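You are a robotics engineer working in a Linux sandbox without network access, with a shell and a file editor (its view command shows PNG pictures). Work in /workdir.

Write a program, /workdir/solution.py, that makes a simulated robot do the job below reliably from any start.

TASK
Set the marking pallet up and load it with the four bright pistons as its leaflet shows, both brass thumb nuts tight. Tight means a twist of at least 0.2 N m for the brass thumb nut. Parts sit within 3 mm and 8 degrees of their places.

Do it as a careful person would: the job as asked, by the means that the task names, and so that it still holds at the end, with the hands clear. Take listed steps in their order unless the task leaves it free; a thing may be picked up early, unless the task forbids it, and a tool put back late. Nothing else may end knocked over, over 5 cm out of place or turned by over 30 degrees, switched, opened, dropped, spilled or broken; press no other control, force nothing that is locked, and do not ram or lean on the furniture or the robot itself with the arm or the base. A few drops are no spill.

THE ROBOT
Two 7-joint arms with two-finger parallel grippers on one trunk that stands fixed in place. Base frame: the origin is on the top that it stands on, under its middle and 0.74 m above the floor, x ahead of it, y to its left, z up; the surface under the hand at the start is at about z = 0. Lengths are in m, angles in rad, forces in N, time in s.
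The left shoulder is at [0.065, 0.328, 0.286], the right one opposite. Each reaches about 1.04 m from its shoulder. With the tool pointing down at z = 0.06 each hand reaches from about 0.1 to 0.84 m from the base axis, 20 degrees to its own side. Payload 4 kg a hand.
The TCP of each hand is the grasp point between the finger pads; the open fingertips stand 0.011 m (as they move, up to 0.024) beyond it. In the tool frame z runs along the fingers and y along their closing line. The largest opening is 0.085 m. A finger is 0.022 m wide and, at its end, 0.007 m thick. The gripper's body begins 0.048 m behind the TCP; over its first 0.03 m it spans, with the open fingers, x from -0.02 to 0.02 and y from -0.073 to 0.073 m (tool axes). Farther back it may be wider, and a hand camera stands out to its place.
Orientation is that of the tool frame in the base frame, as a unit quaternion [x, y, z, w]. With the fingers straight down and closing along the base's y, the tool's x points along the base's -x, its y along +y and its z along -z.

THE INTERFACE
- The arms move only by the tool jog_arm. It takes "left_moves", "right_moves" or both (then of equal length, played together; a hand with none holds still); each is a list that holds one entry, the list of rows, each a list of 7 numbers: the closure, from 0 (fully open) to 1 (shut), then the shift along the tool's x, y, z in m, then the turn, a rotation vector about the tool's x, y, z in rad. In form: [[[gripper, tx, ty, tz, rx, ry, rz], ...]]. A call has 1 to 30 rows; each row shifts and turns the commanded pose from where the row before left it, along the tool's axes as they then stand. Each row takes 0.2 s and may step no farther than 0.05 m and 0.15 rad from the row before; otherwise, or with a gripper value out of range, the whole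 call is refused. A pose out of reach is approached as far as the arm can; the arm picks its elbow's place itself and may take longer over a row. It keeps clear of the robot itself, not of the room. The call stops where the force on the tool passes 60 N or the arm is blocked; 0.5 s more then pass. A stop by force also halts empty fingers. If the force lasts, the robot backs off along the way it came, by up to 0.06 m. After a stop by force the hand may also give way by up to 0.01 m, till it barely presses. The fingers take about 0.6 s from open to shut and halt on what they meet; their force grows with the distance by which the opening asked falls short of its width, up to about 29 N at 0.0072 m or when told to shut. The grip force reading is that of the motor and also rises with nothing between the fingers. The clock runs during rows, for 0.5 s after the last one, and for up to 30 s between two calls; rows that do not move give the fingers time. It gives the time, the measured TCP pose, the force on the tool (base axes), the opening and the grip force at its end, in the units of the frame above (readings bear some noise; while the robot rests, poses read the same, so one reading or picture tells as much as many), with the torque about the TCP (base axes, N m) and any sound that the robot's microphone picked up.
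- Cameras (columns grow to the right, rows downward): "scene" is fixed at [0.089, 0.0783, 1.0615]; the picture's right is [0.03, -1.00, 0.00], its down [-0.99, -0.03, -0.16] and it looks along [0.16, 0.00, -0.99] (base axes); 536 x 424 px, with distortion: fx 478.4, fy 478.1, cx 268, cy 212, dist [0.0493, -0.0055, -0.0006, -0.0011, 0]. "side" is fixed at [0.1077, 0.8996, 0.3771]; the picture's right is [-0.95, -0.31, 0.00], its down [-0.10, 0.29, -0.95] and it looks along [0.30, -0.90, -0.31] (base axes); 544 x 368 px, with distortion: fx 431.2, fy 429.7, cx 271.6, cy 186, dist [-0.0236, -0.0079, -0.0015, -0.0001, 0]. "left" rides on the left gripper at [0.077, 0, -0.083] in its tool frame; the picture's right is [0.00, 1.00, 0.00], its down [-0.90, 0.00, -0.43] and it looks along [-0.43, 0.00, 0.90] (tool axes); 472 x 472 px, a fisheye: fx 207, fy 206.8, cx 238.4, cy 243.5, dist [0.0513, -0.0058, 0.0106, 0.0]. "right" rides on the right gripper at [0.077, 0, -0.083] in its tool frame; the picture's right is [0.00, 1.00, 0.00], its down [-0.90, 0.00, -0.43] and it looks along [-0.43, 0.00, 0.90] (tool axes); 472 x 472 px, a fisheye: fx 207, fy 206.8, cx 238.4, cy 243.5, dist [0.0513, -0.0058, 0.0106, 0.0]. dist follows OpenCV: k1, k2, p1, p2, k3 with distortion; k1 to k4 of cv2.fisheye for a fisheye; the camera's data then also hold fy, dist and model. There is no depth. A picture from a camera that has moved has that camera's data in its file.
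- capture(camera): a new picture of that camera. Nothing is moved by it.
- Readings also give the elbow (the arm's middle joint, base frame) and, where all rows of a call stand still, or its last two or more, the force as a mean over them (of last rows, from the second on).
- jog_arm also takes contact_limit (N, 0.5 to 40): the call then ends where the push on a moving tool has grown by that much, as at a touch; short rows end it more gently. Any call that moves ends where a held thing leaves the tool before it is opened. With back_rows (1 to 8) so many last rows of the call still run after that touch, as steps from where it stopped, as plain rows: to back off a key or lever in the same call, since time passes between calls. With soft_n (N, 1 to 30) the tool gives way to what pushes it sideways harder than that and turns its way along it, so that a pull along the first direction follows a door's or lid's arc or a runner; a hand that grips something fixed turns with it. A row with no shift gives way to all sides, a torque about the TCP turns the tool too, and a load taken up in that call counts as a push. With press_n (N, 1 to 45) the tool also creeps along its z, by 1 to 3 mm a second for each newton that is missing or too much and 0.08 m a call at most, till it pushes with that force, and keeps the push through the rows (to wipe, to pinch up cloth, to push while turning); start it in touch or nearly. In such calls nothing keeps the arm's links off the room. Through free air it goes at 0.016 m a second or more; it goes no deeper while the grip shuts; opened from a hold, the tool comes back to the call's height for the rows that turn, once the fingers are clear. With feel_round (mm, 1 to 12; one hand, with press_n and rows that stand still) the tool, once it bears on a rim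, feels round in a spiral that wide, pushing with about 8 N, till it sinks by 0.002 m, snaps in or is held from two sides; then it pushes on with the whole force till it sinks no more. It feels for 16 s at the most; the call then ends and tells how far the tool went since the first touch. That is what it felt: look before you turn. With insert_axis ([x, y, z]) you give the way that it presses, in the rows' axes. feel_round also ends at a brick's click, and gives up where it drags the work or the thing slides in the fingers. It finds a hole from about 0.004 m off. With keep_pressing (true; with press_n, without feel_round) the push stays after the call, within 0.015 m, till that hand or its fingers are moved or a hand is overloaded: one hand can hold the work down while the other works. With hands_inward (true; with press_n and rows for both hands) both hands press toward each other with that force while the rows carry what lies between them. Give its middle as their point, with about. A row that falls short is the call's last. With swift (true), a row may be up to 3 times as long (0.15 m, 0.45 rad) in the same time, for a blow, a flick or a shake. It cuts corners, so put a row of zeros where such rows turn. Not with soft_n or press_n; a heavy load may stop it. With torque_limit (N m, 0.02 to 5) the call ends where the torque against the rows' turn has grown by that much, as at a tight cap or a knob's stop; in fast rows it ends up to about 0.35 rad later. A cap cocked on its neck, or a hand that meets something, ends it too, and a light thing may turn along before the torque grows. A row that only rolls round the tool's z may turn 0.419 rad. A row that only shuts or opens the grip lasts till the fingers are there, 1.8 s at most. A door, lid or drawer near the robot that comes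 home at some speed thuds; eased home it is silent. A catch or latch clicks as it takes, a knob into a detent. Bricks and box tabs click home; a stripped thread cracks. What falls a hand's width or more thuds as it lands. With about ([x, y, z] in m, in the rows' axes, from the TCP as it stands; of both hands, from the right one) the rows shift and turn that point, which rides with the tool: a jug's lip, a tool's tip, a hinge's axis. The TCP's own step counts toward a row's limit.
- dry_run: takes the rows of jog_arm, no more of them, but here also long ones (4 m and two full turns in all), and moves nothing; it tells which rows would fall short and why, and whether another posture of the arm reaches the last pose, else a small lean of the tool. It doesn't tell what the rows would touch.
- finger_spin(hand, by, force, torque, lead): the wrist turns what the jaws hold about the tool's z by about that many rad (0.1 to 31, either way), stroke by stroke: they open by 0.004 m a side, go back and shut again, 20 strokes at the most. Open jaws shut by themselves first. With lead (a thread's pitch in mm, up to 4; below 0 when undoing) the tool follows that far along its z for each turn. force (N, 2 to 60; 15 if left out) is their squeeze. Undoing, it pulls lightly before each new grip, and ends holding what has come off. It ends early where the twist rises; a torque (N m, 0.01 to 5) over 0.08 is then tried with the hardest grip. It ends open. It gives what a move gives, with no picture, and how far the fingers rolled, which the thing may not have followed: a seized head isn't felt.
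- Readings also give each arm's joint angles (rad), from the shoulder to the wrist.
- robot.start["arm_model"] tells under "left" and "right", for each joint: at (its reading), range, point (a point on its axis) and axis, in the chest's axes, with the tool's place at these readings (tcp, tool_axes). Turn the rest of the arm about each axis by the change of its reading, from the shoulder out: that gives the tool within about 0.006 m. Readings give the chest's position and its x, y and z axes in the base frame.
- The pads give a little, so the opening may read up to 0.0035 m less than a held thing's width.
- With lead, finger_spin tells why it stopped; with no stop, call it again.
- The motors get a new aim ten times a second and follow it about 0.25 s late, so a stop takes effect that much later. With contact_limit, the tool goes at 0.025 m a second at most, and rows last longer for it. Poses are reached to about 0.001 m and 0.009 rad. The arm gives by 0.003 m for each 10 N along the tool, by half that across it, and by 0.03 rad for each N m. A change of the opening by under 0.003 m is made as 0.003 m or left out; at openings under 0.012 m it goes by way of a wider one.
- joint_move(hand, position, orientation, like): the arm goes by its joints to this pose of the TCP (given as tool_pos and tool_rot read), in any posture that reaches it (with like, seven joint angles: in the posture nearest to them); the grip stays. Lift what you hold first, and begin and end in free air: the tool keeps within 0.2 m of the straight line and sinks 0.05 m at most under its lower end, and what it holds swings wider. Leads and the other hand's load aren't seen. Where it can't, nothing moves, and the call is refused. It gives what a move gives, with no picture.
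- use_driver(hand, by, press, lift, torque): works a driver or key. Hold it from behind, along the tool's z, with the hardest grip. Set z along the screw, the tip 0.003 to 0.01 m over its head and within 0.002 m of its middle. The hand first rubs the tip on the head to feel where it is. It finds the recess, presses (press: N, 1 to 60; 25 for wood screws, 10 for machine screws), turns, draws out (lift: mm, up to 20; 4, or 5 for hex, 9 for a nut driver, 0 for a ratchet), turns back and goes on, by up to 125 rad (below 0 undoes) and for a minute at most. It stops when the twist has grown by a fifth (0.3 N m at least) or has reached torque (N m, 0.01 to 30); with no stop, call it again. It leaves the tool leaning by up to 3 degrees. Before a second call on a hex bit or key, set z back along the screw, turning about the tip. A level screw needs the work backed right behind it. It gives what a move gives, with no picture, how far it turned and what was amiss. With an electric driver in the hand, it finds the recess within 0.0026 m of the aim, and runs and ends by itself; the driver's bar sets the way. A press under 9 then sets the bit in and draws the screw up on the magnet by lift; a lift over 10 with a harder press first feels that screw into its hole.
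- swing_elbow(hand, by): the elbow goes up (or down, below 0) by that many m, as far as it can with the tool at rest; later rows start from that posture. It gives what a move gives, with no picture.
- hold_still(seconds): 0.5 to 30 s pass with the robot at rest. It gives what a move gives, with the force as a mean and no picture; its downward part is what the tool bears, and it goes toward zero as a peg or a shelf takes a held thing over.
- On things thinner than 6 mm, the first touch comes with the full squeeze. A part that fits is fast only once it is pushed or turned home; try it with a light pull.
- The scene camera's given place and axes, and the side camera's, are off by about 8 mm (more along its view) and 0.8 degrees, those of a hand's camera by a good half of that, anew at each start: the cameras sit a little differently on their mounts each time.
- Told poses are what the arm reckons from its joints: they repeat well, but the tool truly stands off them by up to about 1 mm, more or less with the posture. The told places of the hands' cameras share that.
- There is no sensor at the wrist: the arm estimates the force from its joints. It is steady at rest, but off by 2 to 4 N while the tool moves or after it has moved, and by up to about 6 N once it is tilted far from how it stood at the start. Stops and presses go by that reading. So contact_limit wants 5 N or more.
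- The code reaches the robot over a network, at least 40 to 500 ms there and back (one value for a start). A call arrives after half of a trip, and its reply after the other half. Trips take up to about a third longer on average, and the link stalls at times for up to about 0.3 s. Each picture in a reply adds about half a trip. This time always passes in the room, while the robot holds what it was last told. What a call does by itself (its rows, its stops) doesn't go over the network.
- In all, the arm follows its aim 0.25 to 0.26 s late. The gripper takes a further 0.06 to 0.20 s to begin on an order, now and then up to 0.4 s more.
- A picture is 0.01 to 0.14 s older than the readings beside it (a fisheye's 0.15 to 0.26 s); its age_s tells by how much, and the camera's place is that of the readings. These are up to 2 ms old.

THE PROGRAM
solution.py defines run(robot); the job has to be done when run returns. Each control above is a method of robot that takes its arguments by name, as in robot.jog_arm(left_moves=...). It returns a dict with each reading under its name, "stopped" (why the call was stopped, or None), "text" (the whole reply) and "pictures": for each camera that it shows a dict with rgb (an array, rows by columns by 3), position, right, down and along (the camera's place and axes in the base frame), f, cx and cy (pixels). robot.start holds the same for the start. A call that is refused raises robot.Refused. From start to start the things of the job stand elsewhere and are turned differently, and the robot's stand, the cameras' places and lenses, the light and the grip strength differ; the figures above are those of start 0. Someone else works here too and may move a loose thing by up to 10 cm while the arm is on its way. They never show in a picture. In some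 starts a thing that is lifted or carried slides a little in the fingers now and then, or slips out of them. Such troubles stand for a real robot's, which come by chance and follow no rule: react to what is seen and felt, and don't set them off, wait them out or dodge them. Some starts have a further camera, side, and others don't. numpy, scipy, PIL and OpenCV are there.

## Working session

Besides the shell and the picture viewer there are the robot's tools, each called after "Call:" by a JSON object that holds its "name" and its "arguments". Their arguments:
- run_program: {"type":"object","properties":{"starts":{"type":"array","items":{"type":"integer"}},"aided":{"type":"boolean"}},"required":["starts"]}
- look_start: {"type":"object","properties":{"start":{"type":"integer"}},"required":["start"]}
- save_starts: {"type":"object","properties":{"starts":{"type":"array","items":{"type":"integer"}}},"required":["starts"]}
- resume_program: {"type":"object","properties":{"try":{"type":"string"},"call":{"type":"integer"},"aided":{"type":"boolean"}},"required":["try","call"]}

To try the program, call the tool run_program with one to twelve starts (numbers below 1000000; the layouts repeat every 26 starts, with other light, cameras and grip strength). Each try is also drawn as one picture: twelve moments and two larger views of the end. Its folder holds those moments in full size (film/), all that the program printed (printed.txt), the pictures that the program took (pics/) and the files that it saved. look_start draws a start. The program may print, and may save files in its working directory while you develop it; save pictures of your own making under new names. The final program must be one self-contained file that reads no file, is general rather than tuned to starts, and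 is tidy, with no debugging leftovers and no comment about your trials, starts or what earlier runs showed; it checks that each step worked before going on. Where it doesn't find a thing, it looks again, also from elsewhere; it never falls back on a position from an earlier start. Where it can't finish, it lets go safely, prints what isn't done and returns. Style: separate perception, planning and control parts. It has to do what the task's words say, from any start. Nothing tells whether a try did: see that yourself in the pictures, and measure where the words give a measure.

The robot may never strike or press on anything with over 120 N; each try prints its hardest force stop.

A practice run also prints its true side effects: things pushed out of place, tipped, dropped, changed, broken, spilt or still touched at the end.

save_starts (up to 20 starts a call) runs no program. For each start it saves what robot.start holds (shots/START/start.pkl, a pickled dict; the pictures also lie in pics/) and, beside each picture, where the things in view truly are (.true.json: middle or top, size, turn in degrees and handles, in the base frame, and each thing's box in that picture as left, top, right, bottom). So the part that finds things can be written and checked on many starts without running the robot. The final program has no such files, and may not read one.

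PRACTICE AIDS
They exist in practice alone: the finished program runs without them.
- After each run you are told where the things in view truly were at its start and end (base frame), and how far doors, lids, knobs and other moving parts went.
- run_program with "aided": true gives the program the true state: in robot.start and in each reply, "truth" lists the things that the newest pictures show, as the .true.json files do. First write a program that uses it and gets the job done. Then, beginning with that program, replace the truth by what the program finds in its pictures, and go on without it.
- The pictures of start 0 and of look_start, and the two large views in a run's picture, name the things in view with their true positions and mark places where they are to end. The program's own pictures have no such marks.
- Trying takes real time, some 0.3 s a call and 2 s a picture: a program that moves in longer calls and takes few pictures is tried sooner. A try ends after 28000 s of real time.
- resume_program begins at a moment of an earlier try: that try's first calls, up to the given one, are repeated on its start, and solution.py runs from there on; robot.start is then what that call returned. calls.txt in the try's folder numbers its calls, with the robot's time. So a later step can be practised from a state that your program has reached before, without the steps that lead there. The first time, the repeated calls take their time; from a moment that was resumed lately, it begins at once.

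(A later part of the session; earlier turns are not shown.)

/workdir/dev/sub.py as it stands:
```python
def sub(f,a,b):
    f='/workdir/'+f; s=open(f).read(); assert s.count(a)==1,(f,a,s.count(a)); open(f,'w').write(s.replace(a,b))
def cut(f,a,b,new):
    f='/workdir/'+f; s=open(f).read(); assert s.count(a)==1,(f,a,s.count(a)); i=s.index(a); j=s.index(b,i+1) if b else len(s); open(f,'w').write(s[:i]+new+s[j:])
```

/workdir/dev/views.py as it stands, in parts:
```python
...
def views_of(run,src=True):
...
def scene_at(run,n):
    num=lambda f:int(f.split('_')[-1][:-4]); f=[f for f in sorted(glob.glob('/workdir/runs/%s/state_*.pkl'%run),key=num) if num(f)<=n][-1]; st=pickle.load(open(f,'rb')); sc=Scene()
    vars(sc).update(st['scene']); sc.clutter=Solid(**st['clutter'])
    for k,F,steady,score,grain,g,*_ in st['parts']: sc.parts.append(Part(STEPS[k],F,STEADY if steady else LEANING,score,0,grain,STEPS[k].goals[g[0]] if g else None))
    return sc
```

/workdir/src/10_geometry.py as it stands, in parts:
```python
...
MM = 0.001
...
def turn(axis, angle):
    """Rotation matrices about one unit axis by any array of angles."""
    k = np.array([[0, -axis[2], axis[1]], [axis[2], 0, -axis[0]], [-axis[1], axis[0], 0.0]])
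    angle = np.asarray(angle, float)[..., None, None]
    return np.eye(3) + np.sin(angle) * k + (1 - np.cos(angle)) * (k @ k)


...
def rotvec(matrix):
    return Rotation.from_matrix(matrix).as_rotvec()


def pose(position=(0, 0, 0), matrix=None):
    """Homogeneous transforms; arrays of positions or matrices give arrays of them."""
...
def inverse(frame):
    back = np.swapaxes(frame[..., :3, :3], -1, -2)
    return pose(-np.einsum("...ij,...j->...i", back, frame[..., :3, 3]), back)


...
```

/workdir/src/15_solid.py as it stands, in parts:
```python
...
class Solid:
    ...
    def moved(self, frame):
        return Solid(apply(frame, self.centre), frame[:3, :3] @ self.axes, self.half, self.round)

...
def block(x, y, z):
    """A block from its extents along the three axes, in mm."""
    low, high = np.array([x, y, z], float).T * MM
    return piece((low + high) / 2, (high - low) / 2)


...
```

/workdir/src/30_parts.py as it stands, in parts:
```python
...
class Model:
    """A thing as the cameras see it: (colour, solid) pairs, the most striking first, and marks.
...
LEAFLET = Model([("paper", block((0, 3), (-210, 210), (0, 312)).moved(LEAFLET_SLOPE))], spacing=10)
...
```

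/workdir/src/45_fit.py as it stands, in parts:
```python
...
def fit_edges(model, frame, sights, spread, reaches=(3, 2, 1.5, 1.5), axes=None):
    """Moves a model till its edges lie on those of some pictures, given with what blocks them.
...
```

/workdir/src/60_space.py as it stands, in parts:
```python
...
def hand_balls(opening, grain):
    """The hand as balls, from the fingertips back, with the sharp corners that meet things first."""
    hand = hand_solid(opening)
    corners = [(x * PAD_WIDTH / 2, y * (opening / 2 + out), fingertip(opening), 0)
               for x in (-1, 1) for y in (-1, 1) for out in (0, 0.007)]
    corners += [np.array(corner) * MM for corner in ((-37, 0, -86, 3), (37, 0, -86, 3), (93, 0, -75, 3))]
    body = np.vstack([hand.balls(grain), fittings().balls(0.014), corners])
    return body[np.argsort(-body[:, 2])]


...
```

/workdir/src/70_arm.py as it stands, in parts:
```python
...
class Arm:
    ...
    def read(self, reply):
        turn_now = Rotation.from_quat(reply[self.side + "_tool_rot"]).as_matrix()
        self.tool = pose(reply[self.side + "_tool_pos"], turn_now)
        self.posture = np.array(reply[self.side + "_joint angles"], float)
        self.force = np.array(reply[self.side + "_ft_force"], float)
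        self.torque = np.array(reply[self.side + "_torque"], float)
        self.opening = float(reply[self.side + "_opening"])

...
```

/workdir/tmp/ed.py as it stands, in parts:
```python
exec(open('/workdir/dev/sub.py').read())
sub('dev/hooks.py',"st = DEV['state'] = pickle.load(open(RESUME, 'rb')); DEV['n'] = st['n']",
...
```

View /workdir/tmp/p.png

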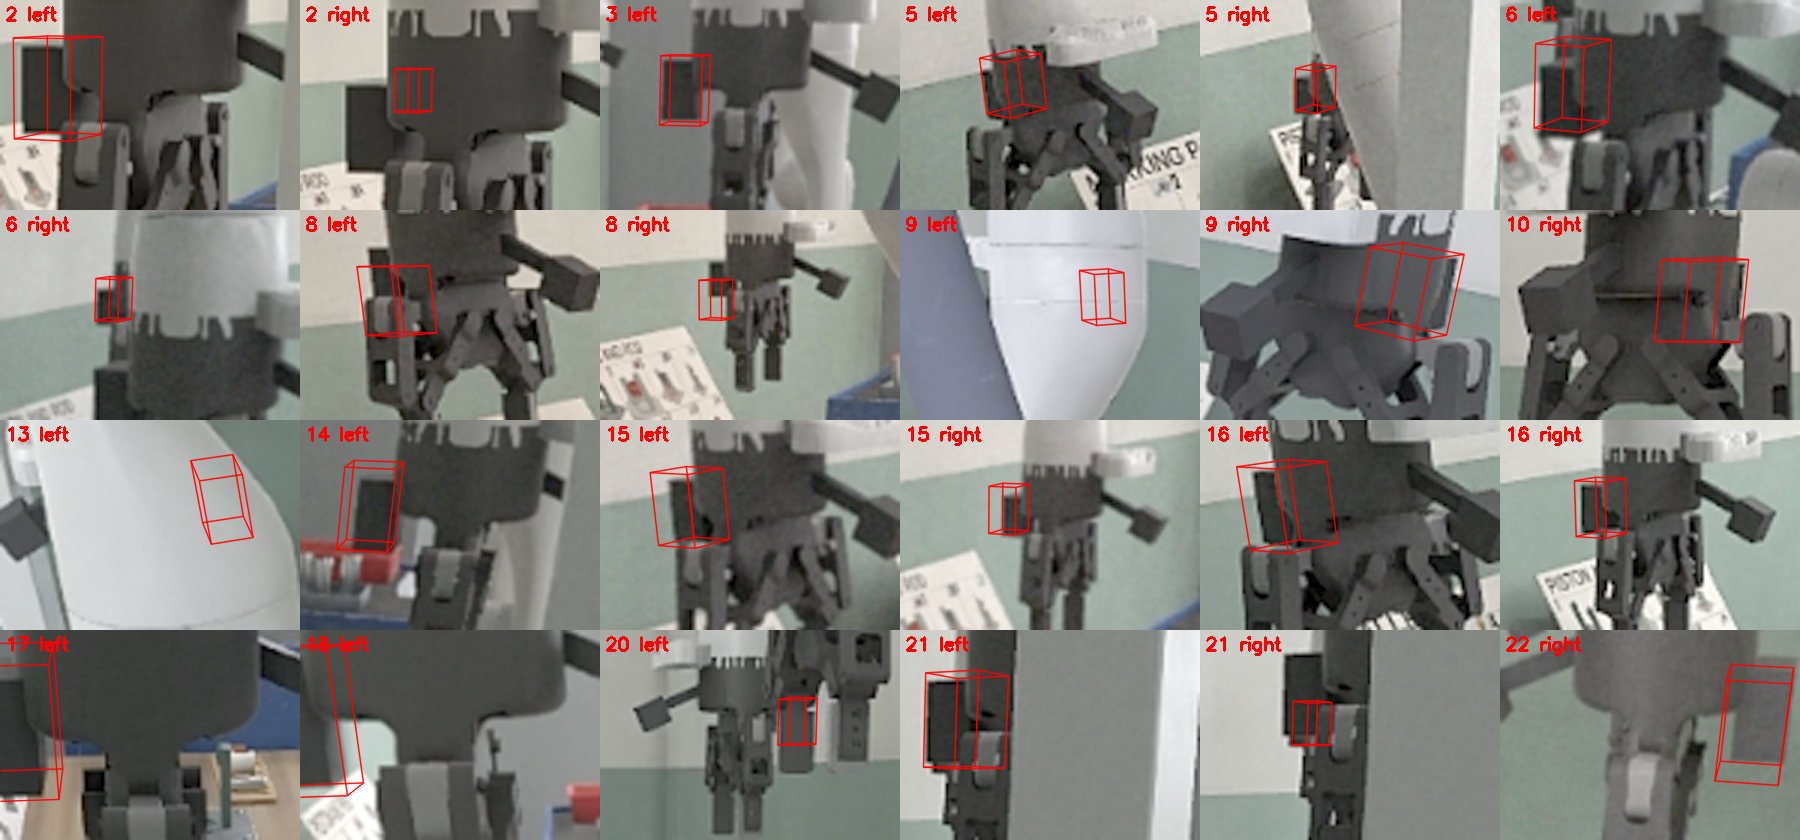

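```bash
cd /workdir && cat > tmp/e.py <<'EOF'
exec(open('dev/sub.py').read())
sub('src/60_space.py','''    corners += [np.array(corner) * MM for corner in ((-37, 0, -86, 3), (37, 0, -86, 3), (93, 0, -75, 3))]
''','''    corners += [np.array(corner) * MM for corner in (
        (37, 0, -86, 3), (89, 0, -79, 3), *((-53, y, z, 3) for y in (-14, 14) for z in (-84, -119)))]
''')
EOF
python3 tmp/e.py; cat src/65_planner.py; cat dev/plan.py
```

```text
# ======================================================================================
# Planning: grasps and viewpoints
# ======================================================================================

YAWS = np.radians(np.arange(0, 360, 15))
CARRY_HEIGHT, HOVER = 0.12, 0.07
PLAY, LEAST_ROOM = 0.009, 0.0012
REGRASP, ARM_CHANGE, AWKWARD, UNTRIED = 2.0, 3.0, 8.0, 40.0
LEVELLEST = math.radians(100)    # the least angle between the fingers and straight up


def lean_cost(angle):
    return 0.5 * (angle / math.radians(25)) ** 2 + 5 * ramp(np.degrees(angle), 61, 80)


@dataclass(eq=False)
class Grasp:
    """A pose of the tool in a part's axes."""

    cost: float
    grip: Grip
    tool: np.ndarray


def pad_fits(grip, pitch):
    """The grasps at one pitch in which the pads cover a good part of a grip's faces."""
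    across = np.linspace(-1, 1, 9) * min(grip.length / 2, 0.45 * PAD_WIDTH)
    face, below = (np.stack(np.broadcast_arrays(across[:, None], 0, heights), axis=-1).reshape(-1, 3)
                   for heights in (np.linspace(-0.5, 0.5, 12) * grip.height,
                                   -grip.height / 2 - np.linspace(0.6, 8, 6) * MM))
    tip, matrix = fingertip(grip.width), turn(Y, math.radians(pitch)) @ TOOL_DOWN
    asides, depths = (v.ravel() for v in np.meshgrid([0, -3.5, 3.5, -7, 7, -10, 10], np.r_[-2:5:0.5, 5:14]))
    tools = pose((np.outer(depths * MM - tip, Z) - np.outer(asides * MM, X)) @ matrix.T, matrix)
    covered, too_low = (np.mean((np.abs(p[..., 0]) < PAD_WIDTH / 2) & (p[..., 2] < tip), axis=1)
                        for p in (apply(inverse(tools), points) for points in (face, below)))
    good = (covered > (0.2 if grip.length and abs(pitch) > 30 else 0.42)) & ((too_low == 0) | (abs(pitch) >= 90))
    costs = grip.cost + 2.5 * (1 - covered) + 3.3 * ramp(covered, 0.42, 0.2) + 0.012 * asides ** 2 - 0.002 * depths
    return [Grasp(cost, grip, grip.frame @ tool) for cost, tool in zip(costs[good], tools[good])]


@functools.lru_cache(maxsize=None)
def grasps_of(kind):
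    """For each grip and pitch, the grasps that keep the hand clear of the part itself, the best first."""
    own, found = Space(None, kind.model.solid + kind.model.solid.moved(flat_pose(0, 0, 0, np.pi))), []
    for grip in kind.grips:
        for pitch in sorted({sign * pitch for pitch in grip.pitches for sign in (-1, 1)} - {-180}):
            grasps = sorted(pad_fits(grip, pitch), key=lambda grasp: grasp.cost)
            if grasps:
                room = own.hand_room(np.array([grasp.tool for grasp in grasps]), hand_balls(grip.width + PLAY, 0))
                found.append(list(itertools.compress(grasps, room > LEAST_ROOM)))
    return [grasps for grasps in found if grasps]


def approaches(part, grip):
    """Turns of a grasp about the part's axis, skews that the fingers take out as they shut, and costs."""
    kind, frame = part.kind, part.frame
    yaws, rolls = YAWS if kind.is_round else YAWS[::12], [0.0]
    if kind.is_round and 0.2 < tilt_of(frame) < 2.9:
        yaws = yaws + math.atan2(frame[2, 1], frame[2, 0])
    elif not kind.symmetry:
        yaws = yaws - yaw_of(frame)
    elif kind in SPIGOTS and grip is kind.grips[0] and apply(frame, kind.model.hull)[:, 2].min() < 5 * MM:
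        rolls = np.radians([0, -7, 7, -14, 14])
    yaws, rolls = (v.ravel() for v in np.meshgrid(yaws, rolls))
    bore_hidden = np.abs(np.cos(yaws)) * (kind in PISTONS and not part.fallen)
    return (pose(matrix=turn(Z, yaws)), pose(grip.centre) @ pose(matrix=turn(X, rolls)) @ pose(-grip.centre),
            1.5 * bore_hidden + 50 * rolls ** 2)


def reachable_grasps(part):
    """For each grip and pitch, some unlike grasps that come from above and stay over what the part rests on."""
    floor, found = max(apply(part.frame, part.kind.model.hull)[:, 2].min() - 2 * MM, LEAST_ROOM), []
    for grasps in grasps_of(part.kind):
        spins, skews, _ = approaches(part, grasps[0].grip)
        tools = part.frame @ skews @ spins @ np.array([grasp.tool for grasp in grasps])[:, None]
        body = hand_balls(grasps[0].grip.width + PLAY, 0)
        tips = apply(tools, body[body[:, 3] == 0, :3])[..., 2].min(axis=-1)
        chosen = []
        for grasp in itertools.compress(grasps, ((tips > floor) & (tilt_of(tools) > LEVELLEST)).any(axis=1)):
            if all(norm((grasp.tool - other.tool)[:3, 3]) > 2.4 * MM for other in chosen):
                chosen.append(grasp)
        found.append(chosen)
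    return found


def squared(grip, hold):
    """How a part sits in the tool's axes once the pads have turned and centred it."""
    across = grip.frame[:3, 1] * (hold[1, :3] @ grip.frame[:3, 1]) if grip.length else hold[1, :3] * [1, 1, 0]
    centre = apply(hold, grip.centre)
    return shifted(turned(hold, swing(hold[:3, :3] @ unit(across), Y), centre), -centre[1] * Y)


def aversion(tools, shunned):
    """The cost of poses that are much like some that did not work."""
    costs = np.zeros(len(tools))
    for tool in shunned:
        alike = np.sum(tools[:, :3, :3] * tool[:3, :3], axis=(1, 2)) > 1 + 2 * math.cos(0.4)
        costs += 5.0 * (alike & (norm(tools[:, :3, 3] - tool[:3, 3]) < 0.02))
    return costs


def shallowness(part, grip, tools):
    """The cost of pads that hardly reach below the middle of a round part that lies on its side."""
    if grip.length or abs(part.frame[2, 2]) > 0.7:
        return 0.0
    corners = apply(tools, [(side * PAD_WIDTH / 2, 0, fingertip(grip.width)) for side in (-1, 1)])
    return 8 * ramp(apply(part.frame, grip.centre)[2] - corners[..., 2].min(axis=-1), 0.003, 0.0005)


def least_lift(kind):
    return max(kind.entry + 0.008, 0.03)


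def carry_lift(kind, frame):
    """How far a part in this pose has to rise to be carried."""
    return max(CARRY_HEIGHT - apply(frame, kind.model.hull)[:, 2].min(), 0.04)


@dataclass
class Target:
    """Poses that all put a part at one of its places, or on the bench with the cost of going on from there."""

    frames: np.ndarray
    goal: np.ndarray = None
    cost: float = 0.0

    def shares_spot(self, other):
        return norm((self.frames[0] - other.frames[0])[:2, 3]) < 0.05

    def tools(self, kind, holds):
        """The tool's poses for each hold; where a round part's turn doesn't matter, it isn't heeded."""
        if kind.is_round and (self.goal is None or not kind.symmetry):
            across = np.where(np.abs(holds[:, 1, 2:3]) < 0.7, holds[:, 1], holds[:, 0])
            holds = holds @ pose(matrix=turn(Z, -np.arctan2(across[:, 0], across[:, 1])))
        return self.frames @ inverse(holds)[:, None]


def place_target(kind, pallet, goal):
    yaws = np.arange(kind.symmetry) * 2 * np.pi / kind.symmetry if kind.symmetry else YAWS
    return Target(pallet @ goal @ pose(matrix=turn(Z, yaws)), goal)


def stances(part):
    """The turns in which a part may be put on the bench: ever less upright, and at last as it lies."""
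    kind, tilt = part.kind, tilt_of(part.frame)
    tilts = [0] + [lower for lower in (TIPPING, 90) if lower in kind.falls and (lower < 90 or tilt > 2)]
    turns = [turn(Y if kind.is_round else -X, math.radians(lower)) for lower in tilts]
    return turns + [turn(Y, tilt) if kind.is_round else part.frame[:3, :3]]


def bench_targets(kind, spots, tipped):
    """The different ways of putting a part, turned like this, at some spots of the bench."""
    if kind.is_round and abs(tipped[2, 2]) > 0.99:
        ways = [turn(Z, YAWS) @ tipped]
    else:
        twins = turn(Z, YAWS[::12] if kind.symmetry != 1 else YAWS[:1])
        ways = [turn(Z, yaw) @ tipped @ twins for yaw in YAWS[:24 // kind.symmetry if tipped[2, 2] == 1 else 24:3]]
    height = -(kind.model.hull @ tipped[2]).min()
    return [Target(pose(spot + height * Z - turns @ kind.model.middle * [1, 1, 0], turns), cost=UNTRIED)
            for spot in spots for turns in ways]


@dataclass
class Station:
    """A pose of the tool at a part, the posture from which it gets there, and the part in the tool's axes."""

    tool: np.ndarray
    entry: np.ndarray
    cost: float
    target: Target
    grip: Grip
    hold: np.ndarray


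class Planner:
    """Chooses how one arm takes, puts and views things."""

    def __init__(self, chain, solid, posture):
        self.space, self.posture = Space(chain, solid), posture

    def stations(self, width, tools, entries, *onward):
        """Costs of working at these poses, and the postures at their entries."""
        costs, postures = np.full(len(tools), np.inf), np.zeros((len(tools), 7))
        body, tilts = hand_balls(width + PLAY, 0), tilt_of(tools)
        lowest = apply(tools, body[body[:, 3] > 0.01, :3])[..., 2].min(axis=-1)
        todo = np.nonzero((lowest > 0.01) & (tilts > LEVELLEST))[0]
        room = self.space.hand_room(tools[todo], body) if len(todo) else np.zeros(0)
        todo, room = todo[room > LEAST_ROOM], room[room > LEAST_ROOM]
        if len(todo):
            cost, _, postures[todo], *_ = self.space.postures(*(poses[todo] for poses in (tools, entries, *onward)))
            todo, room, cost = (values[np.isfinite(cost)] for values in (todo, room, cost))
        if len(todo):
            ends = np.array([poses[todo] for poses in (entries, *onward)])
            free = self.space.hand_room(ends, hand_balls(width + PLAY, 0.012)).min(axis=0)
            for share in (0.15, 0.35, 0.65):
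                room = np.minimum(room, self.space.hand_room(ends + (1 - share) * (tools[todo] - ends), body).min(axis=0))
            cost += lean_cost(np.pi - tilts[todo]) + ramp(room, 0.008, 0) + ramp(free, SIGHT, 0)
            costs[todo] = np.where((free > 0) & (room > LEAST_ROOM), cost, np.inf)
        return costs, postures

    def drops(self, kind, grip, holds, targets):
        """For each hold and each pose of some targets: the cost, the tool's pose, the entry and the target."""
        tools = np.concatenate([target.tools(kind, holds) for target in targets], axis=1)
        owners = [target for target in targets for _ in target.frames]
        lifts = np.concatenate([[carry_lift(kind, t.frames[0]) * Z] * len(t.frames) for t in targets])
        costs, postures = self.stations(grip.width, tools.reshape(-1, 4, 4), shifted(tools, lifts).reshape(-1, 4, 4))
        costs = costs.reshape(tools.shape[:2]) + [target.cost for target in owners]
        return costs, tools, postures.reshape(*costs.shape, 7), owners

    def placing(self, kind, grip, hold, targets, shunned=()):
        """The best way to put a part, held in this pose of the tool's axes, at one of some targets."""
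        (costs,), (tools,), (postures,), owners = self.drops(kind, grip, hold[None], targets)
        costs += 0.5 * travel(postures, self.posture) + aversion(tools, shunned)
        i = np.argmin(costs)
        return Station(tools[i], postures[i], costs[i], owners[i], grip, hold) if np.isfinite(costs[i]) else None

    def grasps_for(self, part, targets):
        """The best two grasps of each grip and pitch with which a part can be put at one of some targets."""
        kind = part.kind
        spins = pose(matrix=turn(Z, YAWS[:1] if not kind.symmetry else YAWS[:12] if kind.is_round else YAWS[::12]))

        def serves(grasp):
            return np.isfinite(self.drops(kind, grasp.grip, inverse(spins @ grasp.tool), targets)[0]).any()

        return [list(itertools.islice(filter(serves, grasps[:5]), 2)) for grasps in reachable_grasps(part)]

    def picking(self, part, targets, grasps, shunned=(), limit=np.inf):
        """The best way to take a part so that it can then be put at one of some targets."""
        kind, best = part.kind, None
        ways_in = {grip: approaches(part, grip) for grip in kind.grips}
        tilts = tilt_of(np.array([part.frame] + [target.frames[0] for target in targets]))
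        options = []
        for grasp in itertools.chain(*grasps):
            leans = np.abs(np.pi - tilt_of(grasp.tool) - tilts)
            leaning = np.where(leans < np.pi - LEVELLEST + 0.25, lean_cost(leans), np.inf)
            options.append((grasp.cost + leaning[0] + leaning[1:] + [t.cost + 0.3 for t in targets], grasp))
        for least, grasp in sorted(options, key=lambda option: option[0].min()):
            hopeful = list(itertools.compress(targets, least < limit))
            if not hopeful:
                break
            spins, skews, extra = ways_in[grasp.grip]
            tools = part.frame @ skews @ spins @ grasp.tool
            costs, postures = self.stations(grasp.grip.width, tools, tools @ pose(-HOVER * Z),
                                            shifted(tools, least_lift(kind) * Z))
            costs += grasp.cost + extra + 0.3 * travel(postures, self.posture) + 3 * tools[:, 2, 1] ** 2
            costs += aversion(tools, shunned) + shallowness(part, grasp.grip, tools)
            usable = [i for i in np.argsort(costs)[:48 // len(hopeful[0].frames)] if costs[i] < limit]
            if usable:
                holds = inverse(spins[usable] @ grasp.tool)
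                totals, _, ends, owners = self.drops(kind, grasp.grip, holds, hopeful)
                totals += costs[usable, None] + 0.3 * travel(postures[usable, None], ends)
                i, j = np.unravel_index(np.argmin(totals), totals.shape)
                if totals[i, j] < limit:
                    limit = totals[i, j]
                    best = Station(tools[usable[i]], postures[usable[i]], limit, owners[j], grasp.grip, holds[i])
        return best

    def spinning(self, seat):
        """The best pose from which to spin a nut down to its seat: the most upright one."""
        grasp = min(itertools.chain(*grasps_of(NUT)), key=lambda grasp: grasp.cost - tilt_of(grasp.tool))
        rim = pose(grasp.grip.centre)
        for lean in np.radians([0, 2, 4, 6, 8, 11]):
            leans = turn(Z, YAWS[::3]) @ turn(X, lean) @ turn(Z, -YAWS[::3]) if lean else np.eye(3)[None]
            turns = pose(matrix=leans[:, None] @ turn(Z, YAWS[::2])).reshape(-1, 4, 4)
            tools = seat @ rim @ turns @ inverse(rim) @ grasp.tool
            costs, postures = self.stations(NUT.width, tools, shifted(tools, 0.05 * Z))
            costs += 20 * lean + travel(postures, self.posture)
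            if np.isfinite(costs.min()):
                i = np.argmin(costs)
                return Station(tools[i], postures[i], costs[i], None, grasp.grip, inverse(tools[i]) @ seat)
        return None

    def widest_opening(self, width, tool):
        """How far the fingers can be opened round a part without meeting its neighbours."""
        for play in (0.026, 0.02, 0.014):
            if self.space.hand_room(tool, hand_balls(width + play, 0)) > 0.004:
                return width + play
        return width + PLAY

    def vantage(self, point, distance, yaw=None, pitch=0.0, bearing=(0.0, 0.0)):
        """A posture that shows a point, near a wished yaw and pitch of the tool and at a bearing in its x and y."""
        yaws, pitches, scales = (v.ravel() for v in np.meshgrid(
            YAWS, np.radians([0, -15, 15, -30, 30, -45, 45]), [1, 1.3]))
        matrices = turn(Z, yaws) @ turn(Y, pitches) @ TOOL_DOWN
        eyes = point - matrices @ unit([*np.tan(bearing), 1]) * (distance * scales)[:, None]
        tools = pose(eyes - matrices @ HAND_CAMERA, matrices)
        wishes = 6 * (pitches - pitch) ** 2 + 3 * (scales - 1) + (0 if yaw is None else 2 * wrap(yaws - yaw) ** 2)
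        wishes += 20 * np.maximum(0, self.space.chain.shoulder[0] + 0.08 - tools[:, 0, 3])
        wishes[self.space.hand_room(tools, hand_balls(FULL_OPENING, 0.014)) < ROUTE_MARGIN] = np.inf
        order = [i for i in np.argsort(wishes) if np.isfinite(wishes[i])
                 and self.space.solid.entry(eyes[i], point) > 1 - 0.07 / distance]
        for chunk in np.array_split(order, len(order) // 48 + 1):
            if len(chunk):
                costs, postures = self.space.postures(tools[chunk])
                costs += wishes[chunk] + 0.8 * travel(postures, self.posture)
                if np.isfinite(costs.min()):
                    return postures[np.argmin(costs)]
        return None


def rest_posture(chain, solid):
    """A posture that holds an arm high and out to its own side."""
    bearings = math.copysign(1, chain.shoulder[1]) * np.radians([50, 35, 65, 20, 0])
    postures = (RAISED + [(bearing, lean, 0, 0, 0, 0, 0) for lean in (0, 0.2) for bearing in bearings]) * chain.sense
    room = Space(chain, solid).room(postures, hand_balls(FULL_OPENING, 0.014))
    return postures[np.argmax(np.minimum(room, 0.025))]


def spare_spots(scene, part, chains, stand):
    """Free places on the bench, within easy reach, where a part can be stood to be gripped anew."""
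    cells, vacant = scene.ground.bare_spots()
    things = scene.obstacles(part)[1:]
    room = np.minimum(things.distance(cells + 0.01 * Z), things.distance(cells + 0.1 * Z) - 0.03)
    reach = np.min([np.abs(norm((cells - chain.shoulder)[:, :2]) - 0.45) for chain in chains], axis=0)
    girth = norm(part.kind.model.hull[:, :2]).max()
    costs = 40 * np.maximum(0, girth + 0.045 - room) + 30 * reach ** 2 + norm(cells - scene.pallet[:3, 3])
    costs += 8 * np.maximum(0, 0.25 - stand.distance(cells + 0.05 * Z)) + 1.5 * ~vacant
    costs[room < girth + 0.008] = np.inf
    spots = []
    while len(spots) < 4 and np.isfinite(costs.min(initial=np.inf)):
        cell = cells[np.argmin(costs)]
        spots.append(cell)
        costs[norm(cells - cell) < 0.1] = np.inf
    return spots
"""python3 dev/plan.py s1 s2 ...: plans the whole job on the true scene"""
exec(open('/workdir/dev/kin.py').read())
class R0:
    def __init__(s,n): s.start=start(n)
def fake(s):
    sc=true_scene(s); scout=Scout.__new__(Scout); scout.rig=Rig(R0(s)); scout.scene=sc
    sp=sc.ground.spots; sc.ground.vacant=sc.ground.bare[...,0]=(sp[...,1]<sc.bench_end)&(sp[...,1]>sc.bench_end-.8)&(sp[...,0]<.6)
    for a in scout.rig.arms: a.rest=a.posture=rest_posture(a.chain,sc.obstacles()+scout.rig.stand)
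    scout.arm=scout.rig.arms[0]; scout.look_at=lambda *a,**k:None
    return sc,scout,Handler(scout)
def plan_job(s):
    sc,scout,h=fake(s); out=[]; t0=time.time()
    for _ in range(30):
        k=sc.next_kind()
        if not k: break
        if not sc.loose(k): out.append(k.name[:3]+':none'); sc.parts.append(Part(k,sc.pallet@sc.open_goals(k)[0],STEADY,1,goal=sc.open_goals(k)[0])); continue
        p=sc.loose(k)[0]; t=time.time()
        try: arm,st,T=h.choose(p)
        except Trouble as e: out.append(k.name[:3]+':FAIL'); p.goal=sc.open_goals(k)[0]; p.frame=sc.pallet@p.goal; continue
        scout.arm=arm; d=scout.planner(arm,p).placing(k,st.grip,st.hold,T); arm.posture=d.entry
        p.frame=d.tool@d.hold; p.goal=d.target.goal
        out.append('%s:%s%.1f/p%.0f%s%s%s'%(k.name[:3],arm.side[0],st.cost,180-np.degrees(tilt_of(st.hold)),'g%d'%k.grips.index(st.grip)*int(st.grip is not k.grips[0]),'' if p.goal is not None else '>'+show(p.frame),'(%.0fs)'%(time.time()-t) if time.time()-t>4 else ''))
    print(s,' '.join(out),'%.0fs'%(time.time()-t0),flush=True)
if __name__=='__main__' and len(sys.argv)>1:
    for s in sys.argv[1:]: plan_job(int(s))
```

```bash
cd /workdir && cat > tmp/a.py <<'EOF'
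exec(open('/workdir/dev/views.py').read())
import contextlib,io
np.set_printoptions(precision=1,suppress=True,linewidth=180)
for run_ in ('031_start73','031_start72','031_start68','031_start74'):
  with contextlib.redirect_stdout(io.StringIO()):
    V=views_of(run_); sc=scene_at(run_,170)
  for f in sc.leaflets[:1]:
    vs=[v for n,v in V.items() if n<178]
    vs=vs[:8]+vs[8::3]
    fit=fit_edges(LEAFLET,f,[(v,v.blockers) for v in vs],(8,8,1,0,4,2),(6,4,3,2))
    d=inverse(f)@fit.frame
    print(run_,f[:3,3]*1e3,'shift',d[:3,3]*1e3,'rot',np.degrees(rotvec(d[:3,:3])),round(fit.support,2),sum(fit.counts))
EOF
python3 tmp/a.py
```

```text
031_start73 [500.675 513.422   0.   ] shift [-3.211  5.739  4.937] rot [ 0.038 -2.117 -0.034] 0.79 1036.3999999999999
031_start72 [549.473  53.037   0.   ] shift [-3.995 -6.042  5.08 ] rot [-0.021 -2.103  0.02 ] 0.84 845.25
031_start68 [548.023 160.088   0.   ] shift [-2.866  4.898  3.902] rot [ 0.029 -3.002  0.068] 0.81 605.05
031_start74 [543.567  52.38    0.   ] shift [-3.46   7.507  5.427] rot [ 0.    -2.347 -0.04 ] 0.84 732.05
```

```bash
cd /workdir && cat > tmp/a.py <<'EOF'
exec(open('/workdir/dev/views.py').read())
import contextlib,io
np.set_printoptions(precision=1,suppress=True,linewidth=180)
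for run_ in ('031_start73','031_start72','031_start68'):
  with contextlib.redirect_stdout(io.StringIO()):
    V=views_of(run_); sc=scene_at(run_,170)
  for f in sc.leaflets[:1]:
    vs=[v for n,v in V.items() if n<178]
    vs=vs[:8]+vs[8::3]
    for hw,L in ((210,312),(213,312),(216,312),(219,312),(216,303),(216,321)):
        M=Model([("paper", block((0, 3), (-hw, hw), (0, L)).moved(pose(np.array([0,0,5])*MM,turn(Y,math.radians(30)))))], spacing=10)
        fit=fit_edges(M,f,[(v,v.blockers) for v in vs],(8,8,3,0,4,2),(6,4,3,2,1.5,1))
        d=inverse(f)@fit.frame
        print(run_,hw,L,'shift',d[:3,3]*1e3,'rot',np.degrees(rotvec(d[:3,:3])).round(1),round(fit.support,3),int(sum(fit.counts)),flush=True)
EOF
python3 tmp/a.py
```

```text
031_start73 210 312 shift [-3.261  5.633 -0.128] rot [ 0.  -0.2 -0.1] 0.793 1037
031_start73 213 312 shift [-2.951  4.51  -0.934] rot [-0.   1.2  0.1] 0.757 1041
031_start73 216 312 shift [-3.013  1.206 -0.746] rot [-0.   0.6  0.1] 0.689 1051
031_start73 219 312 shift [-2.917 -2.798 -0.721] rot [ 0.  -0.3  0.1] 0.697 1038
031_start73 216 303 shift [-3.003  1.201 -0.777] rot [-0.   0.6  0.1] 0.7 1053
031_start73 216 321 shift [-3.012  1.206 -0.746] rot [-0.   0.6  0.1] 0.692 1052
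031_start72 210 312 shift [-3.985 -6.069  0.104] rot [-0. -0.  0.] 0.843 851
031_start72 213 312 shift [-4.017 -8.951  0.14 ] rot [0.  0.2 0.1] 0.741 842
031_start72 216 312 shift [-4.246 -6.564  0.107] rot [0. 3. 0.] 0.636 876
031_start72 219 312 shift [-4.448 -6.181  0.241] rot [0.  5.1 0. ] 0.587 912
031_start72 216 303 shift [-4.249 -6.483  0.186] rot [0.  2.9 0. ] 0.648 879
031_start72 216 321 shift [-4.251 -6.635  0.119] rot [0. 3. 0.] 0.637 878
031_start68 210 312 shift [-3.039  5.073 -0.828] rot [ 0.  -0.9  0. ] 0.804 621
031_start68 213 312 shift [-1.654  2.188 -2.683] rot [ 0.  -0.9  0.1] 0.735 622
031_start68 216 312 shift [-2.41  -0.825 -1.687] rot [ 0.  -0.5  0.1] 0.701 636
031_start68 219 312 shift [-2.55  -3.829 -1.459] rot [ 0.  -0.4  0.2] 0.689 634
031_start68 216 303 shift [-1.525 -0.934 -2.825] rot [ 0.  -1.   0.1] 0.704 635
031_start68 216 321 shift [-2.478 -0.818 -1.606] rot [ 0.  -0.5  0.1] 0.702 636
```

```bash
cd /workdir && cat src/75_scout.py src/90_job.py; sed -n 175,211p src/30_parts.py
```

```text
# ======================================================================================
# Control: getting about and looking
# ======================================================================================

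CALIBRATION_VIEWS = ((0.36, 0, 0, (0, 0)), (0.25, -70, 0, (0, 22)), (0.19, -150, 0, (-12, 0)),
                     (0.25, 0, -15, (10, 0)), (0.25, 70, 0, (0, -22)))
INSPECTION_VIEWS = ((0.24, 0, 0, (0, 24)), (0.24, 0, 0, (0, -24)))
PLAIN_BORE = 0.6


class Scout:
    """Takes the arms through free space, and keeps the scene up to date from their cameras."""

    def __init__(self, robot):
        self.rig, self.scene = Rig(robot), Scene()
        self.cameras = list(robot.start["pictures"])
        self.first_views = [self.rig.view(picture) for picture in robot.start["pictures"].values()]
        self.arm = None

    def planner(self, arm, but=None):
        other = self.rig.other(arm)
        solid = self.scene.obstacles(but) + self.rig.stand + other.solid(other.rest)
        return Planner(arm.chain, solid, arm.posture)

    def reach(self, arm, posture):
        """Takes an arm to a posture by a free route; tells whether it got there."""
        for _ in range(3):
            solid = self.scene.obstacles() + self.rig.stand + self.rig.other(arm).solid()
            route = Space(arm.chain, solid).route(arm.posture, posture, arm.balls())
            if route is not None and arm.follow(route):
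                return True
            self.check_load(arm)
            if arm.tool[2, 3] < 2 * CARRY_HEIGHT:
                arm.rise(0.03, step=0.005, contact_limit=12)
            elif route is None:
                break
        return False

    def go(self, arm, posture):
        if not self.reach(arm, posture):
            raise Trouble("found no way for the arm")
        self.check_load(arm)

    def check_load(self, arm):
        if arm.has_lost_load():
            kind, arm.kind = arm.kind, None
            self.scene.expect_change(arm.tool[:3, 3], kind)
            raise Trouble(f"the {kind.name} slipped out of the fingers")

    def park(self, arm):
        if travel(arm.posture, arm.rest) > 0.1:
            self.go(arm, arm.rest)

    def employ(self, arm):
        """Clears the way for one arm, and measures its camera if that is still to do."""
        self.park(self.rig.other(arm))
        if arm.mount is None:
            self.calibrate(arm)
        self.arm = arm

    def view_from(self, arm, point, distance, **wishes):
        """A picture of a point, or None if the arm can't get where it would show it."""
        posture = self.planner(arm).vantage(point, distance, **wishes)
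        if posture is None or not self.reach(arm, posture):
            return None
        arm.set_opening(FULL_OPENING)
        return self.rig.look(arm)

    def look_at(self, point, distance, focus=None, **wishes):
        view = self.view_from(self.arm, point, distance, **wishes)
        if view:
            self.scene.update(view, focus if focus and self.scene.in_sight(view, focus) else None)

    def find_bore(self, piston):
        """Looks at a standing piston from the sides, first where its pin bore seems to be, till that shows plainly."""
        facing = self.arm.facing(piston.middle)
        for side in facing + np.radians([45, -45, 90, 0, 70]):
            if piston.bore >= PLAIN_BORE or piston.fallen or piston not in self.scene.parts:
                return
            side = yaw_of(piston.frame) + np.pi / 2 if piston.bore > 0 else side
            turns = {sign: wrap(side - sign * math.radians(70) - facing, np.pi) for sign in (-1, 1)}
            sign = min(turns, key=lambda sign: abs(turns[sign]))
            self.look_at(piston.middle, 0.2, piston, yaw=facing + turns[sign], bearing=np.radians([-20, sign * 45]))

    def pallet_views(self, arm, layout, offset=0.0):
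        """Pictures of the pallet from distances, yaws, pitches and bearings; yaw 0 faces away from the arm."""
        centre = self.scene.pallet[:3, 3]
        views = [self.view_from(arm, centre, distance, yaw=arm.facing(centre) + offset + math.radians(yaw),
                                pitch=math.radians(pitch), bearing=np.radians(bearing))
                 for distance, yaw, pitch, bearing in layout]
        return [view for view in views if view]

    def calibrate(self, arm):
        """Measures a hand's camera on the pallet, and the pallet with it."""
        scene = self.scene
        for offset in (0.0, 0.5, -0.5):
            views = self.pallet_views(arm, CALIBRATION_VIEWS, offset)
            if len(views) < 3:
                continue
            pallet = scene.pallet if scene.views else levelled(find_pallet(views[0]).frame)
            mount, fit = calibrate([(view, view.blockers + scene.solids()) for view in views], pallet)
            if fit.support > 0.7:
                break
        else:
            raise Trouble(f"the {arm.side} hand's camera could not be measured")
        arm.mount = mount
        scene.set_pallet(fit.frame)
        for view in views:
            view.trust = 1
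        if not scene.views:
            scene.read_layout(self.first_views + views)
        for view in views:
            scene.update(view)

    def find_layout(self):
        """Finds the pallet; where the arms may hide it, they are drawn up and aside for another look."""
        self.scene.read_layout(self.first_views)
        for _ in range(2):
            if self.scene.pallet is None:
                for arm in self.rig.arms:
                    arm.jog(shifted(arm.aim, [0, math.copysign(0.1, arm.chain.shoulder[1]), 0.04]), contact_limit=12)
                self.first_views = [self.rig.capture(camera) for camera in self.cameras]
                self.scene.read_layout(self.first_views)
        if self.scene.pallet is None:
            raise Trouble("found no pallet")

    def survey(self):
        """Finds the pallet, the kit board and all the parts."""
        scene = self.scene
        self.find_layout()
        for arm in self.rig.arms:
            arm.rest = rest_posture(arm.chain, scene.obstacles() + self.rig.stand)
        self.employ(min(self.rig.arms, key=lambda arm: -arm.chain.shoulder[1] * scene.middle()[1]))
        if scene.kit is not None:
            for along in (0.1, -0.06):
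                self.look_at(scene.kit[:3, 3] + along * X, 0.26)
        self.search(STEPS, scene.middle())

    def search(self, kinds, near):
        """Follows hints and looks over the bench, from a point outward, till none of some kinds is missing."""
        scene, spots, checked = self.scene, self.scene.ground.spots, []
        wanted = (scene.obstacles()[1:].distance(spots + 0.03 * Z) > 0) & (self.rig.stand.distance(spots) > 0.01)
        wanted &= (spots[..., 1] < scene.bench_end) & (spots[..., 1] > scene.bench_end - 0.9)
        while missing := [kind for kind in kinds if scene.missing(kind)]:
            hints = [hint for hint in scene.hints(missing, near) if all(norm(hint[0] - p) > 0.04 for p in checked)]
            if hints:
                point, part = hints[0]
                checked.append(point)
                self.look_at(point, 0.17, part)
            elif (spot := scene.ground.next_search(wanted, near)) is not None:
                self.look_at(spot, 0.27)
            else:
                return

    def inspect(self):
        """Looks at the pallet from two sides, and checks that what was seated still is."""
        square = wrap(yaw_of(self.scene.pallet) + np.pi / 2 - self.arm.facing(self.scene.pallet[:3, 3]), np.pi)
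        views = self.pallet_views(self.arm, INSPECTION_VIEWS, square)
        for view in views:
            self.scene.follow_pallet(view)
        self.scene.check_seated(views)
        for view in views:
            self.scene.update(view)
# ======================================================================================
# Control: the job
# ======================================================================================


class Job:
    """Works through the leaflet's steps in their order."""

    def __init__(self, robot):
        self.scout = Scout(robot)
        self.handler, self.scene = Handler(self.scout), self.scout.scene

    def find(self, kind):
        """The loose parts of a kind, the surest first; looks round where something may have changed."""
        scene, scout = self.scene, self.scout
        changed, scene.changed = scene.changed, None
        if changed is not None and norm(changed[:2] - scene.pallet[:2, 3]) < 0.2:
            scout.inspect()
        if scene.missing(kind):
            scene.ground.searched[:] = False
            if changed is not None:
                scout.look_at(changed, 0.22)
            scout.search([kind], scene.middle() if changed is None else changed)
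        parts = [part for part in scene.loose(kind) if part.trusted or part.score > LIKELY and not part.fallen]
        return sorted(parts, key=lambda part: (not part.trusted, part not in scene.strays(), -part.score))

    def advance(self, kind):
        """Brings one more part of a kind to its place, or nearer to it."""
        parts = self.find(kind)
        if self.scene.next_kind() is not kind:
            return
        if not parts:
            raise Trouble(f"found no {kind.name}")
        part = parts[0]
        if kind in PISTONS:
            self.scout.find_bore(part)
        if self.scene.stud_under(part) is not None:
            self.handler.tighten(part)
        elif part in self.scene.loose(kind):
            self.handler.put(self.handler.take(part))

    def work(self):
        """Each step gets some spare tries, and the pallet is inspected before the next one begins."""
        tries = {kind: 12 + 2 * len(kind.goals) for kind in STEPS}
        while (kind := self.scene.next_kind()) and tries[kind]:
            tries[kind] -= 1
            try:
                self.advance(kind)
                if not self.scene.open_goals(kind):
                    self.scout.inspect()
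            except Trouble as trouble:
                print(trouble)
                self.free_hands()

    def free_hands(self):
        for arm in self.scout.rig.arms:
            if arm.kind:
                with contextlib.suppress(Trouble):
                    self.handler.put_aside(arm)

    def finish(self):
        """Lets go, takes the hands away and reports."""
        self.free_hands()
        for arm in self.scout.rig.arms:
            if arm.rest is not None:
                with contextlib.suppress(Trouble):
                    self.scout.park(arm)
        undone = [f"{len(goals)} x {kind.name}" for kind in STEPS if (goals := self.scene.open_goals(kind))]
        print("Not done: " + ", ".join(undone) if undone else "The pallet is set up and loaded; both nuts are tight.")


def run(robot):
    job = Job(robot)
    try:
        job.scout.survey()
        job.work()
    except Trouble as trouble:
        print(trouble)
    job.finish()

def mask_plate():
    holes = [(44, SEATS["blue"]), (36, SEATS["red"]), (9, STUDS)]
    marks = [Mark(size, (x, y, MASK_HEIGHT), "slate", -1, spacing=3) for size, spots in holes for x, y in spots]
    model = Model([("yellow", block((-20, 20), (-5.8, 5.8), (MASK_HEIGHT, 25))),
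                   ("slate", block((-102, 102), (-72, 72), (0, MASK_HEIGHT)))], marks, 3)
    return Kind("mask plate", model, 2, by_handle(12, 40, 7, 24), places([(0, 0)], SLEEVE_HEIGHT),
                (STUD_HEIGHT - SLEEVE_HEIGHT) * MM, leans=(8, 18), falls=())


PALLET, KIT = pallet_model(), kit_model()
LEAFLET_SLOPE = pose(matrix=turn(Y, math.radians(32)))
LEAFLET = Model([("paper", block((0, 3), (-210, 210), (0, 312)).moved(LEAFLET_SLOPE))], spacing=10)
LEAFLET_STAND = block((0, 160), (-213, 213), (0, 312)).moved(LEAFLET_SLOPE)

BLUE_SPIGOT = spigot("blue", 52.9, 6, 44.3, 30, 14.5, 14)
RED_SPIGOT = spigot("red", 44.7, 13, 37.4, 24.7, 12.1, 11)
PIN = Kind("index pin", Model([("yellow", rod(13.7, (0.2, 15.8))),
                               (None, rod(5.6, (-15, 0.2)) + rod(3, (-16, -15)))], spacing=1.0),
           0, by_sides(14, 0, 4, 15.5) + by_ends(-16, 16, 6, 8), places(PIN_HOLES, TAB_HEIGHT), 0.016,
           falls=(70, 90, 180))
WIDE_PISTON = piston("wide", "blue", 52, 46)
NARROW_PISTON = piston("narrow", "red", 44, 39)
KEY = Kind("key", Model([("green", block((-11.7, 11.7), (-3, 3), (0, 39.5)))]),
           2, by_handle(6, 23.4, 22, 37) + by_sides(23.4, 6, 1, 22, 90, cost=6.0) + by_ends(0, 39.5, 20, 6),
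           places([SOCKET], 0), 0.012)
SLEEVE = Kind("spacer sleeve",
              Model([("slate", rod(17.6, (0, SLEEVE_HEIGHT)))], [Mark(8.9, (0, 0, SLEEVE_HEIGHT))], colour="dark"),
              0, by_sides(17.4, 0, 33, 52) + by_sides(17.4, 0, 1, 33, cost=3.0) + by_ends(0, SLEEVE_HEIGHT, 14, 14),
              places(STUDS, 0), STUD_HEIGHT * MM)
MASK = mask_plate()
NUT = Kind("thumb nut", Model([("yellow", rod(26.4, (6.3, 17))), (None, rod(14, (0, 6.3)))],
                              [Mark(8, (0, 0, 17)), Mark(8, (0, 0, 0), normal=-Z)]),
           0, by_sides(26.4, 0, 7, 16.5) + by_ends(0, 17, 12, 14), places(STUDS, SLEEVE_HEIGHT + MASK_HEIGHT),
           (STUD_HEIGHT - SLEEVE_HEIGHT - MASK_HEIGHT) * MM, falls=(45, 90, 180), proud=0.007)
SPIGOTS, PISTONS, SLENDER = (BLUE_SPIGOT, RED_SPIGOT), (WIDE_PISTON, NARROW_PISTON), (PIN, KEY, SLEEVE)
STEPS = (BLUE_SPIGOT, RED_SPIGOT, PIN, WIDE_PISTON, NARROW_PISTON, KEY, SLEEVE, MASK, NUT)
```

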